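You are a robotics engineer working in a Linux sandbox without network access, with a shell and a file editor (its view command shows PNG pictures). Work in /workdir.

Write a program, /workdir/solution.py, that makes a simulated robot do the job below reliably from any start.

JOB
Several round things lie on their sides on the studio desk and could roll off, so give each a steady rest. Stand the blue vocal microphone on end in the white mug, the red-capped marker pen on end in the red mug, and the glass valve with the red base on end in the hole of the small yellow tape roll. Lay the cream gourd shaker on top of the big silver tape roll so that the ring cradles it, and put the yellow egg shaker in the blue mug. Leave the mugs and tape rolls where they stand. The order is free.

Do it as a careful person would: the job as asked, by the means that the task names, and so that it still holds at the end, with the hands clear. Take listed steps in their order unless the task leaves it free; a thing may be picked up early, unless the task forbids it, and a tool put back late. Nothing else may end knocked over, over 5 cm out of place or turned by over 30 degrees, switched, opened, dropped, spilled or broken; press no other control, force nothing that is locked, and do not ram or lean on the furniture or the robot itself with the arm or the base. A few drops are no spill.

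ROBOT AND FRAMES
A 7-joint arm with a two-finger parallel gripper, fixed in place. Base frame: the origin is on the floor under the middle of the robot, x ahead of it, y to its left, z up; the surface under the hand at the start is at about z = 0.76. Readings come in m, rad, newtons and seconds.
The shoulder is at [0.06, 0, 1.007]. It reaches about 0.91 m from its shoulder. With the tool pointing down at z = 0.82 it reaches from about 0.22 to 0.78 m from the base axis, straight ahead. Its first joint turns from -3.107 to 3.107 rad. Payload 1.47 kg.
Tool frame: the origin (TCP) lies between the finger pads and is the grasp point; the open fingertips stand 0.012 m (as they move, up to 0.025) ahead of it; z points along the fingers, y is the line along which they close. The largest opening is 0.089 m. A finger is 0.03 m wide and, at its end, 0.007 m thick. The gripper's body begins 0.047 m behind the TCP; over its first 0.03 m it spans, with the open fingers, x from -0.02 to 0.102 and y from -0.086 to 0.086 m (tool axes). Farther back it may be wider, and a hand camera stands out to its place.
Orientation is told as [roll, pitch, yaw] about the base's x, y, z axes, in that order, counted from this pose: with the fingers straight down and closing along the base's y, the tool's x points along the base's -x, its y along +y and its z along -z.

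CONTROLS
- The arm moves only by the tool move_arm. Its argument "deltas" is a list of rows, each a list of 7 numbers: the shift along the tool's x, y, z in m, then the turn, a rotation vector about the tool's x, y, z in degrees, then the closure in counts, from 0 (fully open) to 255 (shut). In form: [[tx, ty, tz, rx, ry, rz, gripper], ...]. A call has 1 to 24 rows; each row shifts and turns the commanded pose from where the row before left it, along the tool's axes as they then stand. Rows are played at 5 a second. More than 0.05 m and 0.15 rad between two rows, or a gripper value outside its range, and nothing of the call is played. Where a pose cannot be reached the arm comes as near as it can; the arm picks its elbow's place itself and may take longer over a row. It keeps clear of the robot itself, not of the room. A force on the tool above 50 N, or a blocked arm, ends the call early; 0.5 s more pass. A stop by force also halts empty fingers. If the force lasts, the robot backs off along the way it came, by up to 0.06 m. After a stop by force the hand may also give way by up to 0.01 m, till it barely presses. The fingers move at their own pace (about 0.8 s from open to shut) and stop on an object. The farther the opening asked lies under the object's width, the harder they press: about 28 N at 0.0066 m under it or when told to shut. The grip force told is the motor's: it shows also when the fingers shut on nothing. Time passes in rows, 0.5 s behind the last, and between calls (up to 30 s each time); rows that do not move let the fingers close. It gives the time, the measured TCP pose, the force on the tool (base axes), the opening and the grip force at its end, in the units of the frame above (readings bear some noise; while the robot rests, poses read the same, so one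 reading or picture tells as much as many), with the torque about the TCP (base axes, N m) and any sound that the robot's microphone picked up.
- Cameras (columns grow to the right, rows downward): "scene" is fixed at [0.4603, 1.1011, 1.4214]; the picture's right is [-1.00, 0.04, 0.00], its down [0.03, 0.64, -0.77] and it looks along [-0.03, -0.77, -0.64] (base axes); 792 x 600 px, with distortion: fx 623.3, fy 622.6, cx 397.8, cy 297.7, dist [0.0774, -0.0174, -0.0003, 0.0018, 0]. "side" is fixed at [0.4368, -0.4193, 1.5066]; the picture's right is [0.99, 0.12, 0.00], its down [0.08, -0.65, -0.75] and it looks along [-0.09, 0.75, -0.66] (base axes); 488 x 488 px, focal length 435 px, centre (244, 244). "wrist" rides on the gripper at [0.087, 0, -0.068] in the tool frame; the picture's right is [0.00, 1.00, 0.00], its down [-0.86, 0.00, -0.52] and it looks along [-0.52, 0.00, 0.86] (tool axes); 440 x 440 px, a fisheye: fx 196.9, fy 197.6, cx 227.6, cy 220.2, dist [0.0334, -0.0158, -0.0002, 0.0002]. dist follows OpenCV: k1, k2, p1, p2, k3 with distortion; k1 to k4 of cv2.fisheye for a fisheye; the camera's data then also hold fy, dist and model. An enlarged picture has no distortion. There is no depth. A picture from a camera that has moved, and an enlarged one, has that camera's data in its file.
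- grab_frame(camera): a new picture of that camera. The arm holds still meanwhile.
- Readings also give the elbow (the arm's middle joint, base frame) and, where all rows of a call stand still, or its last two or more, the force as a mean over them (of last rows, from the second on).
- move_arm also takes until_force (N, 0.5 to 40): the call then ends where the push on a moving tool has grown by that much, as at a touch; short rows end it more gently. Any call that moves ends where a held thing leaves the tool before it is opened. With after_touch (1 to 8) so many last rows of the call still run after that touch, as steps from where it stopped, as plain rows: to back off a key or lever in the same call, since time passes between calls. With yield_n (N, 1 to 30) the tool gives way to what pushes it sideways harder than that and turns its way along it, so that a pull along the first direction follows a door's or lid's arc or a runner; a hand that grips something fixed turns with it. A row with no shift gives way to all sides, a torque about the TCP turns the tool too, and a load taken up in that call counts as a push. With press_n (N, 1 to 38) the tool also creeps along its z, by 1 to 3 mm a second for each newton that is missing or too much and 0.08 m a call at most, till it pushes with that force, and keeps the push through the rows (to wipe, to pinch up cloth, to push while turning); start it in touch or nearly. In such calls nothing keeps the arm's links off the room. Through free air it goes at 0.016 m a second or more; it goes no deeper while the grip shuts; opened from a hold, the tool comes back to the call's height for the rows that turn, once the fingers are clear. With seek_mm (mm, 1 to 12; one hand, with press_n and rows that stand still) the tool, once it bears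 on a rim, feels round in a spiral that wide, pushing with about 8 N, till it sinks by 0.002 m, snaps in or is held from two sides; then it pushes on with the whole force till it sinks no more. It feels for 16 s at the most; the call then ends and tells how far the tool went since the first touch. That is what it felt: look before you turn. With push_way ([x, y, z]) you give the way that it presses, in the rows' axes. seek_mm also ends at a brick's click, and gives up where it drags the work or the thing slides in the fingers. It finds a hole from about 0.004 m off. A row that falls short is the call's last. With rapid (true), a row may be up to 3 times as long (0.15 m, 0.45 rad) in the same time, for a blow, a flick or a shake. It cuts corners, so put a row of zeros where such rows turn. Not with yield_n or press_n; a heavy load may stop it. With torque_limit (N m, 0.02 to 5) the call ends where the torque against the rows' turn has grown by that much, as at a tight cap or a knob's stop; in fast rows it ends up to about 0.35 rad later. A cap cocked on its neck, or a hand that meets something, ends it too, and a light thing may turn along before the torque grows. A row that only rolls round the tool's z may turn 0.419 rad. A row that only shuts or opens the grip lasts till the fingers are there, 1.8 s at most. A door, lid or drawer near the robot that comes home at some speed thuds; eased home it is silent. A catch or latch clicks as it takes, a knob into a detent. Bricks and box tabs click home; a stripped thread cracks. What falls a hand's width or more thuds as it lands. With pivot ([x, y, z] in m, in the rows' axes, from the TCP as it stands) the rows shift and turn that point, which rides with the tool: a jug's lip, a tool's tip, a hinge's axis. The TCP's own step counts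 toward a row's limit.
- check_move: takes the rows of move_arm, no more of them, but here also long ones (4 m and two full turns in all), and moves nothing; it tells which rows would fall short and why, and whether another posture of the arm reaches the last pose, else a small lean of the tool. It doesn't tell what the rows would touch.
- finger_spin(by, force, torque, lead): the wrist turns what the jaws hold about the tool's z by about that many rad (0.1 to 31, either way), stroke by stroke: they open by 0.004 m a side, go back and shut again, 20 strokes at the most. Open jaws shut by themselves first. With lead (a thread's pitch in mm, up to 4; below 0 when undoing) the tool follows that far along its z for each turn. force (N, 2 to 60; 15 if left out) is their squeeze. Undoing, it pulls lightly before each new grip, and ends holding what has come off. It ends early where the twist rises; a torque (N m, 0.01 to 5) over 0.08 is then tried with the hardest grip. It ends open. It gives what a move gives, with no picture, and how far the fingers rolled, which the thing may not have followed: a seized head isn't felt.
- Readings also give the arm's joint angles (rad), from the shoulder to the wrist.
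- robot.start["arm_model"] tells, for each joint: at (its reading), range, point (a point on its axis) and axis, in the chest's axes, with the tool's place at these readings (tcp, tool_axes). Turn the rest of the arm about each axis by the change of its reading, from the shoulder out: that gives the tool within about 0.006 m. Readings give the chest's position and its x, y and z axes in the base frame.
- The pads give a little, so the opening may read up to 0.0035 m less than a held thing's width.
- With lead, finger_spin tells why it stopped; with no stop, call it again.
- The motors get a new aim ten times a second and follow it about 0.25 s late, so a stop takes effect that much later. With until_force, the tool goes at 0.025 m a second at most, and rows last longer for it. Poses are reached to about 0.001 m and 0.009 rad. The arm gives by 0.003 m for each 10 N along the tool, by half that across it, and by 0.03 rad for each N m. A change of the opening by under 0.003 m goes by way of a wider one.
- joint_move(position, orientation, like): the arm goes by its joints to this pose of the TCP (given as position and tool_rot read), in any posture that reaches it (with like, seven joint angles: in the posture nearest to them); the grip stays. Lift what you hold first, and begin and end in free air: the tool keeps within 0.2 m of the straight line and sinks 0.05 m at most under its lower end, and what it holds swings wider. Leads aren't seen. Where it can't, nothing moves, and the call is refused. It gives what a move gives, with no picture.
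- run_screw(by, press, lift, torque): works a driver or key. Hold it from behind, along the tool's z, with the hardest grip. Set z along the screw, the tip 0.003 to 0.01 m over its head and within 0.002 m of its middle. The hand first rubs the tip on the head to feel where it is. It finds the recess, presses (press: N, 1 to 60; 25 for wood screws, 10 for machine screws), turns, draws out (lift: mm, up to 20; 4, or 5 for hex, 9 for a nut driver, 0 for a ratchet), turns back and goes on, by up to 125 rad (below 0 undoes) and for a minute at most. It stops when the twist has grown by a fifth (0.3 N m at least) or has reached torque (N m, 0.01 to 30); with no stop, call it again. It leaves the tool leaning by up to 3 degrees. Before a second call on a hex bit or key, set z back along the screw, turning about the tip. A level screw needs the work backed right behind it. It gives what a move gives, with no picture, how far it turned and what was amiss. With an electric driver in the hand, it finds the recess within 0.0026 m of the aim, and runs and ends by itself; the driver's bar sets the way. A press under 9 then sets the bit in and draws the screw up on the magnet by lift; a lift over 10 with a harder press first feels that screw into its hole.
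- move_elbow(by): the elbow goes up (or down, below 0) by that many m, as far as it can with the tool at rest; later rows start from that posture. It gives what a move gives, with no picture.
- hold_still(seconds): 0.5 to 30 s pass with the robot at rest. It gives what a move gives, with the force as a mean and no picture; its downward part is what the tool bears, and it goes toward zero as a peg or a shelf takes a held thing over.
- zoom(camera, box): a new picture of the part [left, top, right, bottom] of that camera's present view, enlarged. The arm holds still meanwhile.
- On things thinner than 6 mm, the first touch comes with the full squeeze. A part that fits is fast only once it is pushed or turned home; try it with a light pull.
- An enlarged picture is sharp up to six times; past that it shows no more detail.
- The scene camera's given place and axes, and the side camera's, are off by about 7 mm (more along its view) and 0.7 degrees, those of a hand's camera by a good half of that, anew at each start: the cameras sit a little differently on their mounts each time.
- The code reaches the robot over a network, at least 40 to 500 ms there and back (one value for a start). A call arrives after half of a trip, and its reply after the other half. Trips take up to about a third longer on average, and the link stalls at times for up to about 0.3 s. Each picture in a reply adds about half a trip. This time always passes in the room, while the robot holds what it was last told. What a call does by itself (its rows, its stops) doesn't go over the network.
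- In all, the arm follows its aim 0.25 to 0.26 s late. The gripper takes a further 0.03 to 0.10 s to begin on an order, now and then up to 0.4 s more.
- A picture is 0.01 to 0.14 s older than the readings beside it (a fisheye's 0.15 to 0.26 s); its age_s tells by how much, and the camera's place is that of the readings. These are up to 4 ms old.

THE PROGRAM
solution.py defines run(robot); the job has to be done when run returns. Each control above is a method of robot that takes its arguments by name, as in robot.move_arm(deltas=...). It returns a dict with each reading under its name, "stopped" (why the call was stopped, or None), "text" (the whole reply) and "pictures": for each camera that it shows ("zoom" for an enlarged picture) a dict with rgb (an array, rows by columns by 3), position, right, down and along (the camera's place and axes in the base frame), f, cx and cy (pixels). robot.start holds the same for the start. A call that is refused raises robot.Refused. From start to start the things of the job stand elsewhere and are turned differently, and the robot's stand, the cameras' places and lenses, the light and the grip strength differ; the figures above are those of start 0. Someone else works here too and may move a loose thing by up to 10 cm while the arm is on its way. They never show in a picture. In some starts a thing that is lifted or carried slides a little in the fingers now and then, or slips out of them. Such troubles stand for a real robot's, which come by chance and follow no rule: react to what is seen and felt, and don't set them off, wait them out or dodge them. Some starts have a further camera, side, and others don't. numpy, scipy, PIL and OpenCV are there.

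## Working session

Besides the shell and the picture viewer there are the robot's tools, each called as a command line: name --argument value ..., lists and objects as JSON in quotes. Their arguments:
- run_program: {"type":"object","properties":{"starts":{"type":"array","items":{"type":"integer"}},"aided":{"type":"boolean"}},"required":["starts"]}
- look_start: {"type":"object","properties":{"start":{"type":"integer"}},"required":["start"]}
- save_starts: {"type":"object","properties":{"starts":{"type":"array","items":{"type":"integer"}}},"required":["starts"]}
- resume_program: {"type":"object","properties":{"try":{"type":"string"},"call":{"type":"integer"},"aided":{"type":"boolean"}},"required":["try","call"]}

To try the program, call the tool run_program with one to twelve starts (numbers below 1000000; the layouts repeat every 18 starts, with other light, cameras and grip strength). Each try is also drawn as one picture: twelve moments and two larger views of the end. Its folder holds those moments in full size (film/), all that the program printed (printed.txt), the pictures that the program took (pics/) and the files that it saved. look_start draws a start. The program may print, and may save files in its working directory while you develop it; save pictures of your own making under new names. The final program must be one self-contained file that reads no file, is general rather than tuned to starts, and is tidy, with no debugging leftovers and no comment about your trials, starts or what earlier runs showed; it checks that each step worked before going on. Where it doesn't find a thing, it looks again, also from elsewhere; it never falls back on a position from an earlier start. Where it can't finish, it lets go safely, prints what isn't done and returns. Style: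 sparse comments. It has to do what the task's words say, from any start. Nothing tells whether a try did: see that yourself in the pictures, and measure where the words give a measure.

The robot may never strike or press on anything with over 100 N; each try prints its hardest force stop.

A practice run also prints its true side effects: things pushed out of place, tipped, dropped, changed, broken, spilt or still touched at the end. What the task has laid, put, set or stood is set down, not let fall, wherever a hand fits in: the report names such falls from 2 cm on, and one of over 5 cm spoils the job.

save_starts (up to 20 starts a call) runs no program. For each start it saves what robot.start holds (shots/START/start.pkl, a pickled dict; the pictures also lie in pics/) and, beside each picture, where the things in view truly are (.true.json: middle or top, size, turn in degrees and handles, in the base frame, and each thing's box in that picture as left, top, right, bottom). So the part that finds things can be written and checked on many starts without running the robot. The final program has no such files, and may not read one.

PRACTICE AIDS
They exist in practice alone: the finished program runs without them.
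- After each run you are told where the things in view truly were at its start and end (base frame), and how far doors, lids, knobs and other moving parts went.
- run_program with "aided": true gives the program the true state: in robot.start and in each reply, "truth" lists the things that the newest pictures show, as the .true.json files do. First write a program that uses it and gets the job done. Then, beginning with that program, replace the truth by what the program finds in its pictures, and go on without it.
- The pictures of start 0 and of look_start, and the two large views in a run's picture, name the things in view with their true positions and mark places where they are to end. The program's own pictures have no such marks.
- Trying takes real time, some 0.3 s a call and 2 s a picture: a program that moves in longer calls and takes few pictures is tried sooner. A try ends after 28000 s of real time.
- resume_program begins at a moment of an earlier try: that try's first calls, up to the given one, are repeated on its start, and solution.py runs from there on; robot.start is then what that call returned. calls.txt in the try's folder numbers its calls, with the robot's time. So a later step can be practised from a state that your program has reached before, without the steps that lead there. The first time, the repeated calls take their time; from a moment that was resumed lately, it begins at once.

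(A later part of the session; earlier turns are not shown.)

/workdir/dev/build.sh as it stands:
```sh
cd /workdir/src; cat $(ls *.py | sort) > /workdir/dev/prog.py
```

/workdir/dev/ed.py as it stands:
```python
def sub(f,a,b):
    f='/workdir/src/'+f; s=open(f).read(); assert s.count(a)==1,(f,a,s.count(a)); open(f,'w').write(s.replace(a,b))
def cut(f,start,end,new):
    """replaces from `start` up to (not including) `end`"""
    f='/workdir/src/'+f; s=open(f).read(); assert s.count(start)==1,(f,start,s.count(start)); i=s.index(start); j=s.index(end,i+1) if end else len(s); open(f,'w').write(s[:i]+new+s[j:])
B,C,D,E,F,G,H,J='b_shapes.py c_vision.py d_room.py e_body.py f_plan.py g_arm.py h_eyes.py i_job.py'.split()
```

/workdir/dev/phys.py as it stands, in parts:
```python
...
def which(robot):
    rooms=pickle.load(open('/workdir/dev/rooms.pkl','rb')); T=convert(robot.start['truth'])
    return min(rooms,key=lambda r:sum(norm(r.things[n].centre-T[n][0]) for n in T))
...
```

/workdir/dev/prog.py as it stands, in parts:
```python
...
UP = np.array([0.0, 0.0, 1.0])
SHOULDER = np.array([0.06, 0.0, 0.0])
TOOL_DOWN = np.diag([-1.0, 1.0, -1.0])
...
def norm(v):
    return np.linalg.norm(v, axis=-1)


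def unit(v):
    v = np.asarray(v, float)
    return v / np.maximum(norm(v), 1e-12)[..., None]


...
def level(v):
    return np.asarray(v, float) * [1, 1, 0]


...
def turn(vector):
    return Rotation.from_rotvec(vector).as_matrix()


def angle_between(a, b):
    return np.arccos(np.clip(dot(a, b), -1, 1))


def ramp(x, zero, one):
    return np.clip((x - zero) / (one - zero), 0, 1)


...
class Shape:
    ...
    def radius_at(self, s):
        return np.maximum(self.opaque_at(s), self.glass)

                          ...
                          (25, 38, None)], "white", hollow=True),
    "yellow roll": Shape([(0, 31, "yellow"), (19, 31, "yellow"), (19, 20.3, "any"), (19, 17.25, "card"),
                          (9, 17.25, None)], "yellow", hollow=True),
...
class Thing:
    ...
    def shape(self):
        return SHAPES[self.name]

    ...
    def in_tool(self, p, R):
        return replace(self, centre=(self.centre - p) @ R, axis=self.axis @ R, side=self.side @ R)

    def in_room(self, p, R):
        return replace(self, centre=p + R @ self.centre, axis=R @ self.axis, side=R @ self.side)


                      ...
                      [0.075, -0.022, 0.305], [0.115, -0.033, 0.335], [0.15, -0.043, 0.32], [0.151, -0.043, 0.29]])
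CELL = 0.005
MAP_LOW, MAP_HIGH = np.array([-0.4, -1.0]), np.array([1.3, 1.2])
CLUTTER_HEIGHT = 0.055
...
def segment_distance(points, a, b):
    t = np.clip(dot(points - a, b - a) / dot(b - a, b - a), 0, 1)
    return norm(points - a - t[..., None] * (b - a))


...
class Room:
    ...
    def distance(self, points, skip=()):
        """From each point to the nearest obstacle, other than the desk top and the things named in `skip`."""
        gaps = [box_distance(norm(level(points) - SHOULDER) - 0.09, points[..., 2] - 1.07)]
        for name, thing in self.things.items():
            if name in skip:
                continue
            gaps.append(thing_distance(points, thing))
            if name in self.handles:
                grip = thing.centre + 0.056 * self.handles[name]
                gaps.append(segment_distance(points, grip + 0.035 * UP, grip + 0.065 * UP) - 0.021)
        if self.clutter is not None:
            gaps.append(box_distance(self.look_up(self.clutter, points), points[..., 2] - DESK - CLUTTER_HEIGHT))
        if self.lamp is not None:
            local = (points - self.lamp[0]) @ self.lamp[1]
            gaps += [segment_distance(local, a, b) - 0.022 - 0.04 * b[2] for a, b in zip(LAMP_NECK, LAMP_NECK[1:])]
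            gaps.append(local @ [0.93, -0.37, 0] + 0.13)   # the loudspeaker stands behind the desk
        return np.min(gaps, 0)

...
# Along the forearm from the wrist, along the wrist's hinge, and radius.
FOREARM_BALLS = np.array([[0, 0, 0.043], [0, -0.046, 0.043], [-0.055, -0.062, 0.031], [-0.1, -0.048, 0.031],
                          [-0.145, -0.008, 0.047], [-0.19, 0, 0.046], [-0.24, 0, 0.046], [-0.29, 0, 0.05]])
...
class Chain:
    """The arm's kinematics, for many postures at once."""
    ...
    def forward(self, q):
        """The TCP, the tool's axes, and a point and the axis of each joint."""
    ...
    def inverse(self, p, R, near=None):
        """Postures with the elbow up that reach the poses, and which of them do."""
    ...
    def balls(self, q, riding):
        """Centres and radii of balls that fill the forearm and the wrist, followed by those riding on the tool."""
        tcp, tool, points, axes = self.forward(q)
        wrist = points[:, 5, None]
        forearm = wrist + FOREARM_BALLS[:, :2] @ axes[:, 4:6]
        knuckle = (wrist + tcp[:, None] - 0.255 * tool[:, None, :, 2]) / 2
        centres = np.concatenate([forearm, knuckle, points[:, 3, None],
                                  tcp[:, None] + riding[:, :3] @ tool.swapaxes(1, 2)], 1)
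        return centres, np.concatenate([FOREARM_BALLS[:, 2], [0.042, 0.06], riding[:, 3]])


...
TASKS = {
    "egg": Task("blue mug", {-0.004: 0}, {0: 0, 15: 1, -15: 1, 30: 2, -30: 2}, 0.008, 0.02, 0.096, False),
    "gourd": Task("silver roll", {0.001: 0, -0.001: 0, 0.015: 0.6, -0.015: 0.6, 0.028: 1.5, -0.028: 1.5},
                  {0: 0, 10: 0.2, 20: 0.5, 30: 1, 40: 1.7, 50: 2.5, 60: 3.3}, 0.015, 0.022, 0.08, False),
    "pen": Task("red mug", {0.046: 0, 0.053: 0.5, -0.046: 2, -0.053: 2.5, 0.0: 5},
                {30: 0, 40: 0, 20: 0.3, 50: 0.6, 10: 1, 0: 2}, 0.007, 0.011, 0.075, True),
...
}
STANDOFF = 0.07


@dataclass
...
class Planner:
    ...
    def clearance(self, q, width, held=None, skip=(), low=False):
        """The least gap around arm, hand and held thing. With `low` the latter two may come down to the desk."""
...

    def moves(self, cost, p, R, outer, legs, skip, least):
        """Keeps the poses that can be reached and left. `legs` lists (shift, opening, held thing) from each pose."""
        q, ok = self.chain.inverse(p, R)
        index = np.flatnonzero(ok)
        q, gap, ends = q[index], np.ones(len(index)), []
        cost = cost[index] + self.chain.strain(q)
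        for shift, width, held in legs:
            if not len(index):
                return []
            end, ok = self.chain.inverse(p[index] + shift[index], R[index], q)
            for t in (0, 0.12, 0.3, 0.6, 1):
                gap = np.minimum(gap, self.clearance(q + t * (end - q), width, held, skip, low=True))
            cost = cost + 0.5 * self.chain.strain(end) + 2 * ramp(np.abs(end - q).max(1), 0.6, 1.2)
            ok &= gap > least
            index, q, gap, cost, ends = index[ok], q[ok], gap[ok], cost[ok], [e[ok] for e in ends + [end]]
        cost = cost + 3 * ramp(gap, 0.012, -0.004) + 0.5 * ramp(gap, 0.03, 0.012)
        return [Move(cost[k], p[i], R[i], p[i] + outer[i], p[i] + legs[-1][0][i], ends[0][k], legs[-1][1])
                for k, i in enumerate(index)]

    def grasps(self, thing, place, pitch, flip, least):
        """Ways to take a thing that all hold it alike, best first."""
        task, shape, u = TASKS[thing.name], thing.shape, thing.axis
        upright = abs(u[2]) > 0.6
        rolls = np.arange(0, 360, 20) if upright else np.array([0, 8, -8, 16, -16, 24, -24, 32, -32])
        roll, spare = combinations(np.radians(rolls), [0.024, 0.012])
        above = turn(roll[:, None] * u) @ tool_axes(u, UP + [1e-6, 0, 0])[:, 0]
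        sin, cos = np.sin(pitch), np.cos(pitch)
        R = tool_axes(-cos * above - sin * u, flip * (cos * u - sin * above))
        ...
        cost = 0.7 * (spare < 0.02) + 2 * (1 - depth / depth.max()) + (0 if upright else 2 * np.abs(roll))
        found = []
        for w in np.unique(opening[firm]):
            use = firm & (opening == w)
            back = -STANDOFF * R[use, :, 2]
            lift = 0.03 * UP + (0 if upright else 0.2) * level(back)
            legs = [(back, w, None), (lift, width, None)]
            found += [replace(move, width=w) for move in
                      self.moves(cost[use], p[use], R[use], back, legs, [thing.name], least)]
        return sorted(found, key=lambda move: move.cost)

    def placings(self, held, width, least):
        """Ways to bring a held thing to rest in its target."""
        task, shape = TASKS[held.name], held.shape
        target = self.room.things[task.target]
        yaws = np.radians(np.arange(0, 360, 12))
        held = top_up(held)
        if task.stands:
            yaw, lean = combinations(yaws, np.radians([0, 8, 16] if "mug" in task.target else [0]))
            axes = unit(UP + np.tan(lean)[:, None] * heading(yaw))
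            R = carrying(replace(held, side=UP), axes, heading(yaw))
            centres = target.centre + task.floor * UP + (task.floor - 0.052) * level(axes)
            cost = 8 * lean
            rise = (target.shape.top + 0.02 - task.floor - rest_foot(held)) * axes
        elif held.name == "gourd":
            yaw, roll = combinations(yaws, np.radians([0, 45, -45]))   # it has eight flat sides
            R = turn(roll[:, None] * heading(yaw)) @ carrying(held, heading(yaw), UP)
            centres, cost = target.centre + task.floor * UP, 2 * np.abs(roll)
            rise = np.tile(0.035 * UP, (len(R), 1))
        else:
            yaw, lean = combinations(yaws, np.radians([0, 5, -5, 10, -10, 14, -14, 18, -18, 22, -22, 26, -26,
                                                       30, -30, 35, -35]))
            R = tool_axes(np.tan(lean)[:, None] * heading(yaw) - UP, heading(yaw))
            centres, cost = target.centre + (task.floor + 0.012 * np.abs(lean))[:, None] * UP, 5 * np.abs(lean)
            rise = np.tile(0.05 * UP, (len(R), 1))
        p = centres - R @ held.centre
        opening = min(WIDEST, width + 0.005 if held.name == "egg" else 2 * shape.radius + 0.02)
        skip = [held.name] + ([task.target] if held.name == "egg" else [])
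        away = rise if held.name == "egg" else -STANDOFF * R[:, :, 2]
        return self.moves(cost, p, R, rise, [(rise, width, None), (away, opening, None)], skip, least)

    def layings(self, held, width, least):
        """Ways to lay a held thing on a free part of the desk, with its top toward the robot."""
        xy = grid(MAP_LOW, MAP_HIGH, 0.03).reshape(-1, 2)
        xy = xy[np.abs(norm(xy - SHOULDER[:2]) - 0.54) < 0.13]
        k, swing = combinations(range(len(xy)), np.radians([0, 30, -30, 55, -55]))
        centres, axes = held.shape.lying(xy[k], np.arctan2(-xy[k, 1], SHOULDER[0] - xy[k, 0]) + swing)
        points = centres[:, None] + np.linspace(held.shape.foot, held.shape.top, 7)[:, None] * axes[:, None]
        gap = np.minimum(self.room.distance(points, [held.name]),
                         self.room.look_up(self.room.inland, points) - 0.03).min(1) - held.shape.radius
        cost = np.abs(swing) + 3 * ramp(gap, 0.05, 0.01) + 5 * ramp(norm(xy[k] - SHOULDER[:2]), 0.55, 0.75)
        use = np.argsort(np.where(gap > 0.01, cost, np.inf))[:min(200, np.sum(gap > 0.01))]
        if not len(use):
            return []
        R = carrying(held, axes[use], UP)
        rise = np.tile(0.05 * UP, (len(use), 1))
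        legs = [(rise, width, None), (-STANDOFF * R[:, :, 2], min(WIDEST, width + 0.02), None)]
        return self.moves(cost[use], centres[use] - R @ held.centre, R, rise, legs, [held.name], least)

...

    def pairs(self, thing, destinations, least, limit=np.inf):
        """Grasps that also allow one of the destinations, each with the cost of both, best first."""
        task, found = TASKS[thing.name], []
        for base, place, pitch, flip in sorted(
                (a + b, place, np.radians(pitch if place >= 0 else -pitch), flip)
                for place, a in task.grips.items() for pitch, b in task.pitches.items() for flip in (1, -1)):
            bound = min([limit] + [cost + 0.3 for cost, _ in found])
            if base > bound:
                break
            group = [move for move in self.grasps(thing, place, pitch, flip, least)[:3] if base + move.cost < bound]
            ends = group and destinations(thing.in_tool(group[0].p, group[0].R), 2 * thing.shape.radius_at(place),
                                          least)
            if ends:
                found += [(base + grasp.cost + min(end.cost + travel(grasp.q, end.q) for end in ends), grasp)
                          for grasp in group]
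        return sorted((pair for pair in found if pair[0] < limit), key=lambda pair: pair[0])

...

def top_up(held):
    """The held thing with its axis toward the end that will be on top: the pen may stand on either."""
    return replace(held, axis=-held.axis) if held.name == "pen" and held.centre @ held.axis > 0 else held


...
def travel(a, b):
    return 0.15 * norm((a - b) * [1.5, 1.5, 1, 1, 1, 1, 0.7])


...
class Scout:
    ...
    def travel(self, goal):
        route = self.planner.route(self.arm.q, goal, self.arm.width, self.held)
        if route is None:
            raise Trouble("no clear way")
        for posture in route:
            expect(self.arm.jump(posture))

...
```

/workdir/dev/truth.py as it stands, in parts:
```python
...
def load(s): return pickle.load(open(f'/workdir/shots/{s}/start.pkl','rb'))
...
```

View /workdir/v/a.png

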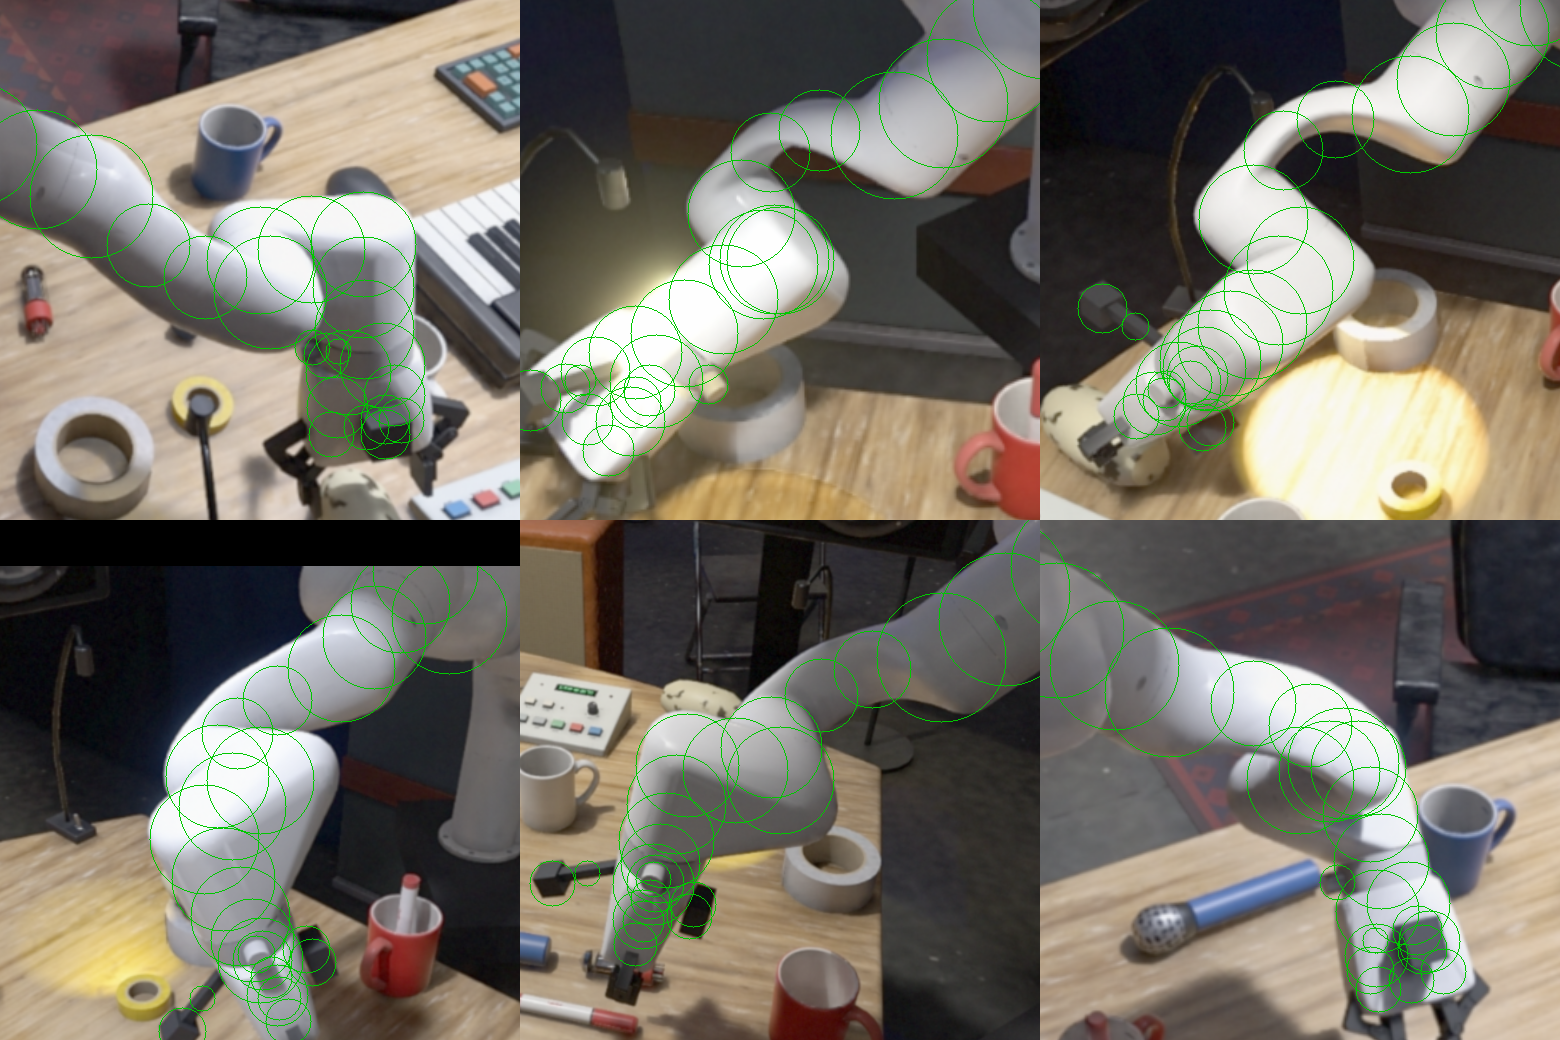

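```bash
cd /workdir; export OPENBLAS_NUM_THREADS=1; python - <<'X'
import sys; sys.path.insert(0,'dev')
from ed import *
sub(E,'np.array([[0, 0, 0.043], [0, -0.046, 0.043],','np.array([[0, 0.022, 0.043], [0, -0.046, 0.043],')
cut(E,'        knuckle = (wrist','\n\n','''        cover = (wrist + tcp[:, None] - [[0.26], [0.2]] * tool[:, None, :, 2]) / 2 + 0.012 * axes[:, 5, None]
        centres = np.concatenate([forearm, cover, points[:, 3, None],
                                  tcp[:, None] + riding[:, :3] @ tool.swapaxes(1, 2)], 1)
        return centres, np.concatenate([FOREARM_BALLS[:, 2], [0.043, 0.04, 0.06], riding[:, 3]])''')
sub(D,'- 0.022 - 0.04 * b[2]','- 0.018 - 0.025 * b[2]')
sub(F,'def moves(self, cost, p, R, outer, legs, skip, least):','def moves(self, cost, p, R, outer, legs, skip):')
sub(F,'ok &= gap > least','ok &= gap > -0.004')
sub(F,'cost + 3 * ramp(gap, 0.012, -0.004) + 0.5 * ramp(gap, 0.03, 0.012)','cost + np.interp(gap, [-0.004, 0.003, 0.012, 0.03], [9, 2.5, 0.5, 0])')
sub(F,'def grasps(self, thing, place, pitch, flip, least):','def grasps(self, thing, place, pitch, flip):')
sub(F,'legs, [thing.name], least)]','legs, [thing.name])]')
sub(F,'def placings(self, held, width, least):','def placings(self, held, width):')
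sub(F,'(away, opening, None)], skip, least)','(away, opening, None)], skip)')
sub(F,'def layings(self, held, width, least):','def layings(self, held, width):')
sub(F,'R, rise, legs, [held.name], least)','R, rise, legs, [held.name])')
sub(F,'''5 * ramp(norm(xy[k] - SHOULDER[:2]), 0.55, 0.75)
''','''5 * ramp(norm(xy[k] - SHOULDER[:2]), 0.55, 0.75)
        if self.room.lamp is not None:   # its light washes the colours out
            cost += ramp(norm(level(centres - self.room.lamp[0] - self.room.lamp[1] @ LAMP_SPOT)), 0.16, 0.1)
''')
sub(D,'CELL = 0.005\n','LAMP_SPOT = np.array([0.2, -0.06, 0.0])\nCELL = 0.005\n')
cut(F,'    def pairs(','def top_up','''    def plans(self, thing, regrasp, limit):
        """Grasps that lead on, best first: the cost of all, the grasp, and whether it serves for the target."""
        task, found = TASKS[thing.name], []
        sequels = [(self.placings, 0)] + [(self.layings, REGRASP_COST)] * regrasp
        for base, place, pitch, flip in sorted(
                (a + b, place, np.radians(pitch if place >= 0 else -pitch), flip)
                for place, a in task.grips.items() for pitch, b in task.pitches.items() for flip in (1, -1)):
            bound = min([limit] + [plan[0] + 0.3 for plan in found])
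            if base > bound:
                break
            group = self.grasps(thing, place, pitch, flip)[:3]
            for destinations, extra in sequels:
                if group and base + extra + group[0].cost < bound:
                    ends = destinations(thing.in_tool(group[0].p, group[0].R), 2 * thing.shape.radius_at(place))
                    for grasp in group if ends else []:
                        # The grip never comes out just as planned, so more than one end should be open.
                        costs = sorted(end.cost + travel(grasp.q, end.q) for end in ends)
                        onward = np.mean((costs + [costs[0] + 6] * 2)[:3])
                        found.append((base + grasp.cost + extra + onward, grasp, not extra))
        return sorted((plan for plan in found if plan[0] < limit), key=lambda plan: plan[0])

    def escape(self, q, gaps):
        """Small steps that lead from a posture out into the open."""
        steps = [q]
        while len(steps) < 9 and gaps(steps[-1][None])[0] < 0.045:
            shifts = unit(self.random.normal(0, 1, (150, 7)) * [0.6, 0.6, 0.1, 1, 1, 1, 0.5])
            tries = np.clip(steps[-1] + 0.08 * shifts, self.chain.low, self.chain.high)
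            steps.append(tries[np.argmax(gaps(tries) + gaps((tries + steps[-1]) / 2))])
        return steps

    def route(self, start, goal, width, held=None):
        """Postures that lead from one posture to another clear of everything, or None."""
        def gaps(q):
            return self.clearance(q, width, held, [held.name] if held else [])

        ends = np.array([start, goal])
        end_gaps = gaps(ends)

        def passable(a, b):
            q = np.linspace(a, b, int(np.abs(b - a).max() / 0.03) + 3)
            tcp = self.chain.forward(q)[0]
            need = np.minimum(0.025, (end_gaps - 0.003 + 0.035 * norm(q[:, None] - ends)).min(1))
            return (segment_distance(tcp, tcp[0], tcp[-1] + 1e-6).max() < 0.12
                    and tcp[:, 2].min() > min(tcp[0, 2], tcp[-1, 2]) - 0.03 and np.all(gaps(q) > need))

        if passable(start, goal):
            return [goal]
        for scatter in (0.04, 0.1, 0.18):
            way_out, way_in = self.escape(start, gaps), self.escape(goal, gaps)
            between = np.linspace(way_out[-1], way_in[-1], 5)[self.random.integers(5, size=90)]
            p, R = self.chain.forward(between)[:2]
            p += self.random.normal(0, scatter, p.shape) * [1, 1, 0]
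            p[:, 2] += self.random.uniform(0, 0.05 + 1.6 * scatter, len(p))
            q, ok = self.chain.inverse(p, R, between)
            nodes = np.vstack([ends, *way_out[1:], *way_in[1:], q[ok & (gaps(q) > 0.03)]])
            tcp = self.chain.forward(nodes)[0]
            lengths = travel(nodes[:, None], nodes) + norm(tcp[:, None] - tcp) + 0.05
            checked = set()
            for _ in range(300):
                reach, before = dijkstra(lengths, indices=1, return_predecessors=True)
                if np.isinf(reach[0]):
                    break
                path = [0]
                while path[-1] != 1:
                    path.append(before[path[-1]])
                for a, b in zip(path, path[1:]):
                    if (a, b) not in checked and not passable(nodes[a], nodes[b]):
                        lengths[a, b] = lengths[b, a] = np.inf
                        break
                    checked.add((a, b))
                else:
                    return list(nodes[path[1:]])
        return None


''')
sub(F,'STANDOFF = 0.07\n','STANDOFF = 0.07\nREGRASP_COST = 4\n')
X
sh dev/build.sh; cat > dev/t_plan.py <<'E'
import sys,time; sys.path.insert(0,'/workdir/dev')
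from prog import *; from truth import *
rooms=pickle.load(open('/workdir/dev/rooms.pkl','rb'))
names=[a for a in sys.argv[1:] if not a.isdigit()] or list(TASKS)
starts=[int(a) for a in sys.argv[1:] if a.isdigit()] or range(18)
def desc(m,thing):
    h=thing.in_tool(m.p,m.R)
    return f"t{np.degrees(angle_between(m.R[:,2],-UP)):.0f} p{np.degrees(np.arcsin(-h.axis[2])):.0f} s{-h.centre@h.axis*1000:.0f}"
for s in starts:
    st=load(s); room=rooms[s]; ch=Chain(st); pl=Planner(ch,room); out=[]
    q0=ch.inverse(np.array([SHOULDER+0.47*unit(level(room.things['yellow roll'].centre-SHOULDER))+1.18*UP]),TOOL_DOWN[None]@turn(np.pi*UP))[0][0]
    for n in TASKS:
        th=room.things[n]; t=time.time()
        if n not in names: continue
        pr=pl.plans(th,True,np.inf)
        if not pr: out.append(f'{n} NONE'); continue
        c,g,final=pr[0]; held=th.in_tool(g.p,g.R); w=2*th.shape.radius_at(-held.centre@held.axis)
        e=min((pl.placings if final else pl.layings)(held,w),key=lambda e:e.cost+travel(g.q,e.q)); t1=time.time()
        qa=ch.inverse(g.away[None],g.R[None],g.q[None])[0][0]
        r0=pl.route(q0,g.q,g.width); r=pl.route(qa,e.q,w,held)
        txt=f"{n[:3]}{'' if final else ' LAY'} {c:.1f}"
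        if c>4 or not r or not r0 or len(names)==1: txt+=f" (g{g.cost:.1f} e{e.cost:.1f} {desc(g,th)} {np.round(g.q,1).tolist()} routes {r0 and len(r0)},{r and len(r)} {t1-t:.0f}+{time.time()-t1:.0f}s)".replace(', ',',')
        out.append(txt)
        if final: room.things[n]=held.in_room(e.p,e.R)
    print(s,' | '.join(out),flush=True)
E
(timeout 560 python dev/t_plan.py 11 0 1 2 3 4 5 6 7 > /tmp/p1 & timeout 560 python dev/t_plan.py 13 8 9 10 12 14 15 16 17 > /tmp/p2; wait); cat /tmp/p1 /tmp/p2
```

```text
11 egg 2.1 | gou 12.8 (g4.4 e4.0 t50 p50 s27 [0.4,0.6,-0.3,2.2,0.1,-0.5,-0.0] routes 2,3 14+7s) | pen 1.4 | mic 0.7 | val 0.7
0 egg 3.5 | gou 2.0 | pen 3.2 | mic 1.0 | val 1.3
1 egg 1.9 | gou 6.2 (g1.1 e2.5 t41 p40 s15 [0.3,1.0,-0.0,1.0,-0.8,1.1,1.9] routes 1,2 9+2s) | pen 1.2 | mic 0.5 | val 0.7
2 egg 3.0 | gou 1.7 | pen 1.2 | mic 0.7 | val 0.7
3 egg 1.5 | gou 6.1 (g1.1 e2.5 t41 p-40 s-15 [0.3,0.8,-0.0,1.3,-0.8,1.0,1.6] routes 1,2 9+0s) | pen 3.2 | mic 0.6 | val 0.7
4 egg 0.1 | gou 1.0 | pen 3.4 | mic 0.5 | val 0.5
5 egg 1.8 | gou 3.9 | pen 1.3 | mic 2.4 | val 0.5
6 egg 3.2 | gou 4.8 (g2.0 e2.3 t33 p-10 s-2 [0.4,1.0,-0.0,1.0,-0.6,1.2,-0.1] routes 1,2 8+0s) | pen 2.0 | mic 0.5 | val 0.7
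7 egg 2.4 | gou 8.3 (g1.6 e4.1 t43 p-40 s-16 [0.4,1.0,-0.1,1.2,-0.8,0.6,-1.3] routes 1,2 11+0s) | pen 3.7 | mic 0.7 | val LAY 7.8 (g0.8 e0.0 t0 p0 s18 [0.8,0.1,-0.0,2.2,-0.0,0.8,0.4] routes 1,1 10+0s)
13 egg 2.3 | gou 11.7 (g5.0 e2.3 t57 p50 s29 [-0.2,0.7,0.2,2.1,-0.1,-0.6,-0.8] routes 2,4 11+8s) | pen 2.0 | mic 4.7 (g1.0 e0.9 t15 p-10 s20 [0.8,0.9,0.0,1.0,0.2,1.0,-0.1] routes 1,3 7+1s) | val 1.3
8 egg 2.4 | gou 1.9 | pen 1.2 | mic 1.0 | val 2.0
9 egg 1.8 | gou 1.0 | pen 1.3 | mic 1.7 | val 0.7
10 egg 3.3 | gou 1.7 | pen 1.7 | mic 5.6 (g3.2 e0.6 t24 p-0 s22 [0.8,1.0,-0.0,1.1,-0.1,0.7,-1.1] routes 1,2 4+1s) | val 0.5
12 egg 2.1 | gou 5.1 (g2.4 e2.3 t33 p10 s2 [0.5,0.6,-0.0,1.6,-0.7,1.0,0.1] routes 1,2 8+0s) | pen 1.3 | mic 0.5 | val 1.3
14 egg 2.4 | gou 0.6 | pen 3.7 | mic 0.7 | val 1.3
15 egg 1.9 | gou 4.9 (g1.3 e2.4 t34 p-30 s-2 [-0.1,0.4,0.0,2.0,0.9,0.5,1.1] routes 2,2 23+8s) | pen 3.2 | mic 1.6 | val 0.5
16 egg 2.5 | gou 7.8 (g1.1 e4.1 t43 p-40 s-16 [0.4,0.9,-0.0,1.1,-0.8,1.1,-1.0] routes 1,2 11+0s) | pen 1.7 | mic 4.5 (g1.4 e0.2 t20 p-10 s20 [0.8,0.8,0.0,1.2,0.3,0.8,0.0] routes 1,3 6+1s) | val 0.4
17 egg 1.8 | gou 2.6 | pen 1.8 | mic 0.7 | val 1.0
```

```bash
cd /workdir; wc -l src/*.py; cat src/a_head.py src/b_shapes.py
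```

```text
   58 src/a_head.py
   92 src/b_shapes.py
  377 src/c_vision.py
  165 src/d_room.py
  118 src/e_body.py
  268 src/f_plan.py
   61 src/g_arm.py
   46 src/h_eyes.py
  391 src/i_job.py
 1576 total
"""Gives the round things on the studio desk a steady rest in the mugs and tape rolls."""
from dataclasses import dataclass, replace
from itertools import islice

import cv2
import numpy as np
from scipy.sparse.csgraph import dijkstra
from scipy.spatial.transform import Rotation

DESK = 0.76
UP = np.array([0.0, 0.0, 1.0])
SHOULDER = np.array([0.06, 0.0, 0.0])
TOOL_DOWN = np.diag([-1.0, 1.0, -1.0])


class Trouble(Exception):
    """A step did not go as planned."""


def norm(v):
    return np.linalg.norm(v, axis=-1)


def unit(v):
    v = np.asarray(v, float)
    return v / np.maximum(norm(v), 1e-12)[..., None]


def dot(a, b):
    return np.sum(a * b, axis=-1)


def level(v):
    return np.asarray(v, float) * [1, 1, 0]


def heading(angle):
    return np.stack([np.cos(angle), np.sin(angle), np.zeros_like(angle)], -1)


def turn(vector):
    return Rotation.from_rotvec(vector).as_matrix()


def angle_between(a, b):
    return np.arccos(np.clip(dot(a, b), -1, 1))


def ramp(x, zero, one):
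    return np.clip((x - zero) / (one - zero), 0, 1)


def tool_axes(z, x):
    z = unit(z)
    x = unit(x - dot(x, z)[..., None] * z)
    return np.stack([x, np.cross(z, x), z], -1)


# ---------------------------------------------------------------- shapes

class Shape:
    """A body of revolution. Its outline lists (height, radius, colour up to the next point), in mm.

    `glass` is the radius of a clear envelope around it.
    """

    def __init__(self, outline, key, rest=0.0, droop=0.0, hollow=False, glass=0.0):
        self.s = np.array([p[0] for p in outline]) / 1000
        self.r = np.array([p[1] for p in outline]) / 1000
        self.colours = np.array([COLOURS.index(p[2]) for p in outline[:-1]])
        self.normals = unit(np.stack([np.diff(self.s), -np.diff(self.r)], -1))
        self.lengths = np.hypot(np.diff(self.s), np.diff(self.r))
        self.foot, self.top, self.radius = self.s.min(), self.s.max(), self.r.max()
        self.bore = self.r[-1] if hollow else 0.0
        self.key, self.rest, self.droop, self.hollow, self.glass = COLOURS.index(key), rest, droop, hollow, glass

    def opaque_at(self, s):
        last = np.argmax(self.s) + 1
        return np.interp(s, self.s[:last], self.r[:last], left=0, right=0)

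    def radius_at(self, s):
        return np.maximum(self.opaque_at(s), self.glass)

    def stations(self, spacing):
        """Points along the outline: their segment, height and radius."""
        counts = np.maximum(1, np.round(self.lengths / spacing)).astype(int)
        i = np.repeat(np.arange(len(counts)), counts)
        t = np.concatenate([(np.arange(n) + 0.5) / n for n in counts])
        return i, self.s[i] + t * np.diff(self.s)[i], self.r[i] + t * np.diff(self.r)[i]

    def lying(self, xy, yaw):
        centre = np.concatenate([xy, np.full(np.shape(yaw) + (1,), DESK + self.rest)], -1)
        if self.hollow:
            return centre, np.broadcast_to(UP, centre.shape)
        return centre, unit(heading(yaw) + self.droop * UP)


COLOURS = ("any", "red", "blue", "navy", "yellow", "cream", "white", "pale", "grey", "dark", "card", "wood")
WOOD = COLOURS.index("wood")


def mug(glaze, rim, key):
    return Shape([(2, 38.5, glaze), (94, 39, rim), (94.1, 35.7, "grey"), (70, 35.5, None)], key, hollow=True)


SHAPES = {
    "red mug": mug("red", "any", "red"),
    "blue mug": mug("navy", "any", "navy"),
    "silver roll": Shape([(0, 57.5, "any"), (48, 57.5, "white"), (48, 40.8, "card"), (48, 38, "card"),
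                          (25, 38, None)], "white", hollow=True),
    "yellow roll": Shape([(0, 31, "yellow"), (19, 31, "yellow"), (19, 20.3, "any"), (19, 17.25, "card"),
                          (9, 17.25, None)], "yellow", hollow=True),
    "white mug": mug("pale", "white", "grey"),
    "microphone": Shape([(-105, 0, "blue"), (-105, 13.5, "blue"), (-102, 15.8, "blue"), (42, 16, "dark"),
                         (43, 17.5, "dark"), (58, 20, "grey"), (74, 24, "grey"), (88, 22, "grey"),
                         (101, 13.5, "grey"), (105.5, 0, None)], "blue", rest=0.0206, droop=0.044),
    "gourd": Shape([(-68, 0, "any"), (-68, 19, "cream"), (-46, 30.5, "cream"), (-20, 34.3, "cream"),
                    (20, 34.3, "cream"), (46, 30.5, "cream"), (68, 19, "any"), (68, 0, None)], "cream", rest=0.035),
    "egg": Shape([(-28, 0, "yellow"), (-27.5, 11.5, "yellow"), (-18, 20, "yellow"), (-4, 22, "yellow"),
                  (16, 17, "yellow"), (26.5, 8, "yellow"), (28, 0, None)], "yellow", rest=0.0215),
    "pen": Shape([(-67.5, 0, "red"), (-67.5, 8.2, "red"), (-59, 8.4, "white"), (20.5, 8.4, "red"),
                  (22, 8.9, "red"), (64, 8.8, "red"), (67.5, 7, "red"), (67.5, 0, None)], "red", rest=0.009),
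    "valve": Shape([(-35.5, 0, "any"), (-35.5, 15.4, "red"), (-13.5, 15.4, "any"), (-13.4, 8, "any"),
                    (27, 8, "dark"), (27.1, 11.5, "dark"), (36, 13, "dark"), (44, 9.5, "dark"), (49, 0, None)],
                   "red", rest=0.0155, glass=0.0153),
}


@dataclass
class Thing:
    name: str
    centre: np.ndarray
    axis: np.ndarray
    score: float = 0.0
    side: tuple = (0.0, 0.0, 1.0)   # the side that was on top as it lay

    @property
    def shape(self):
        return SHAPES[self.name]

    def point(self, s):
        return self.centre + np.multiply.outer(s, self.axis)

    def in_tool(self, p, R):
        return replace(self, centre=(self.centre - p) @ R, axis=self.axis @ R, side=self.side @ R)

    def in_room(self, p, R):
        return replace(self, centre=p + R @ self.centre, axis=R @ self.axis, side=R @ self.side)
```

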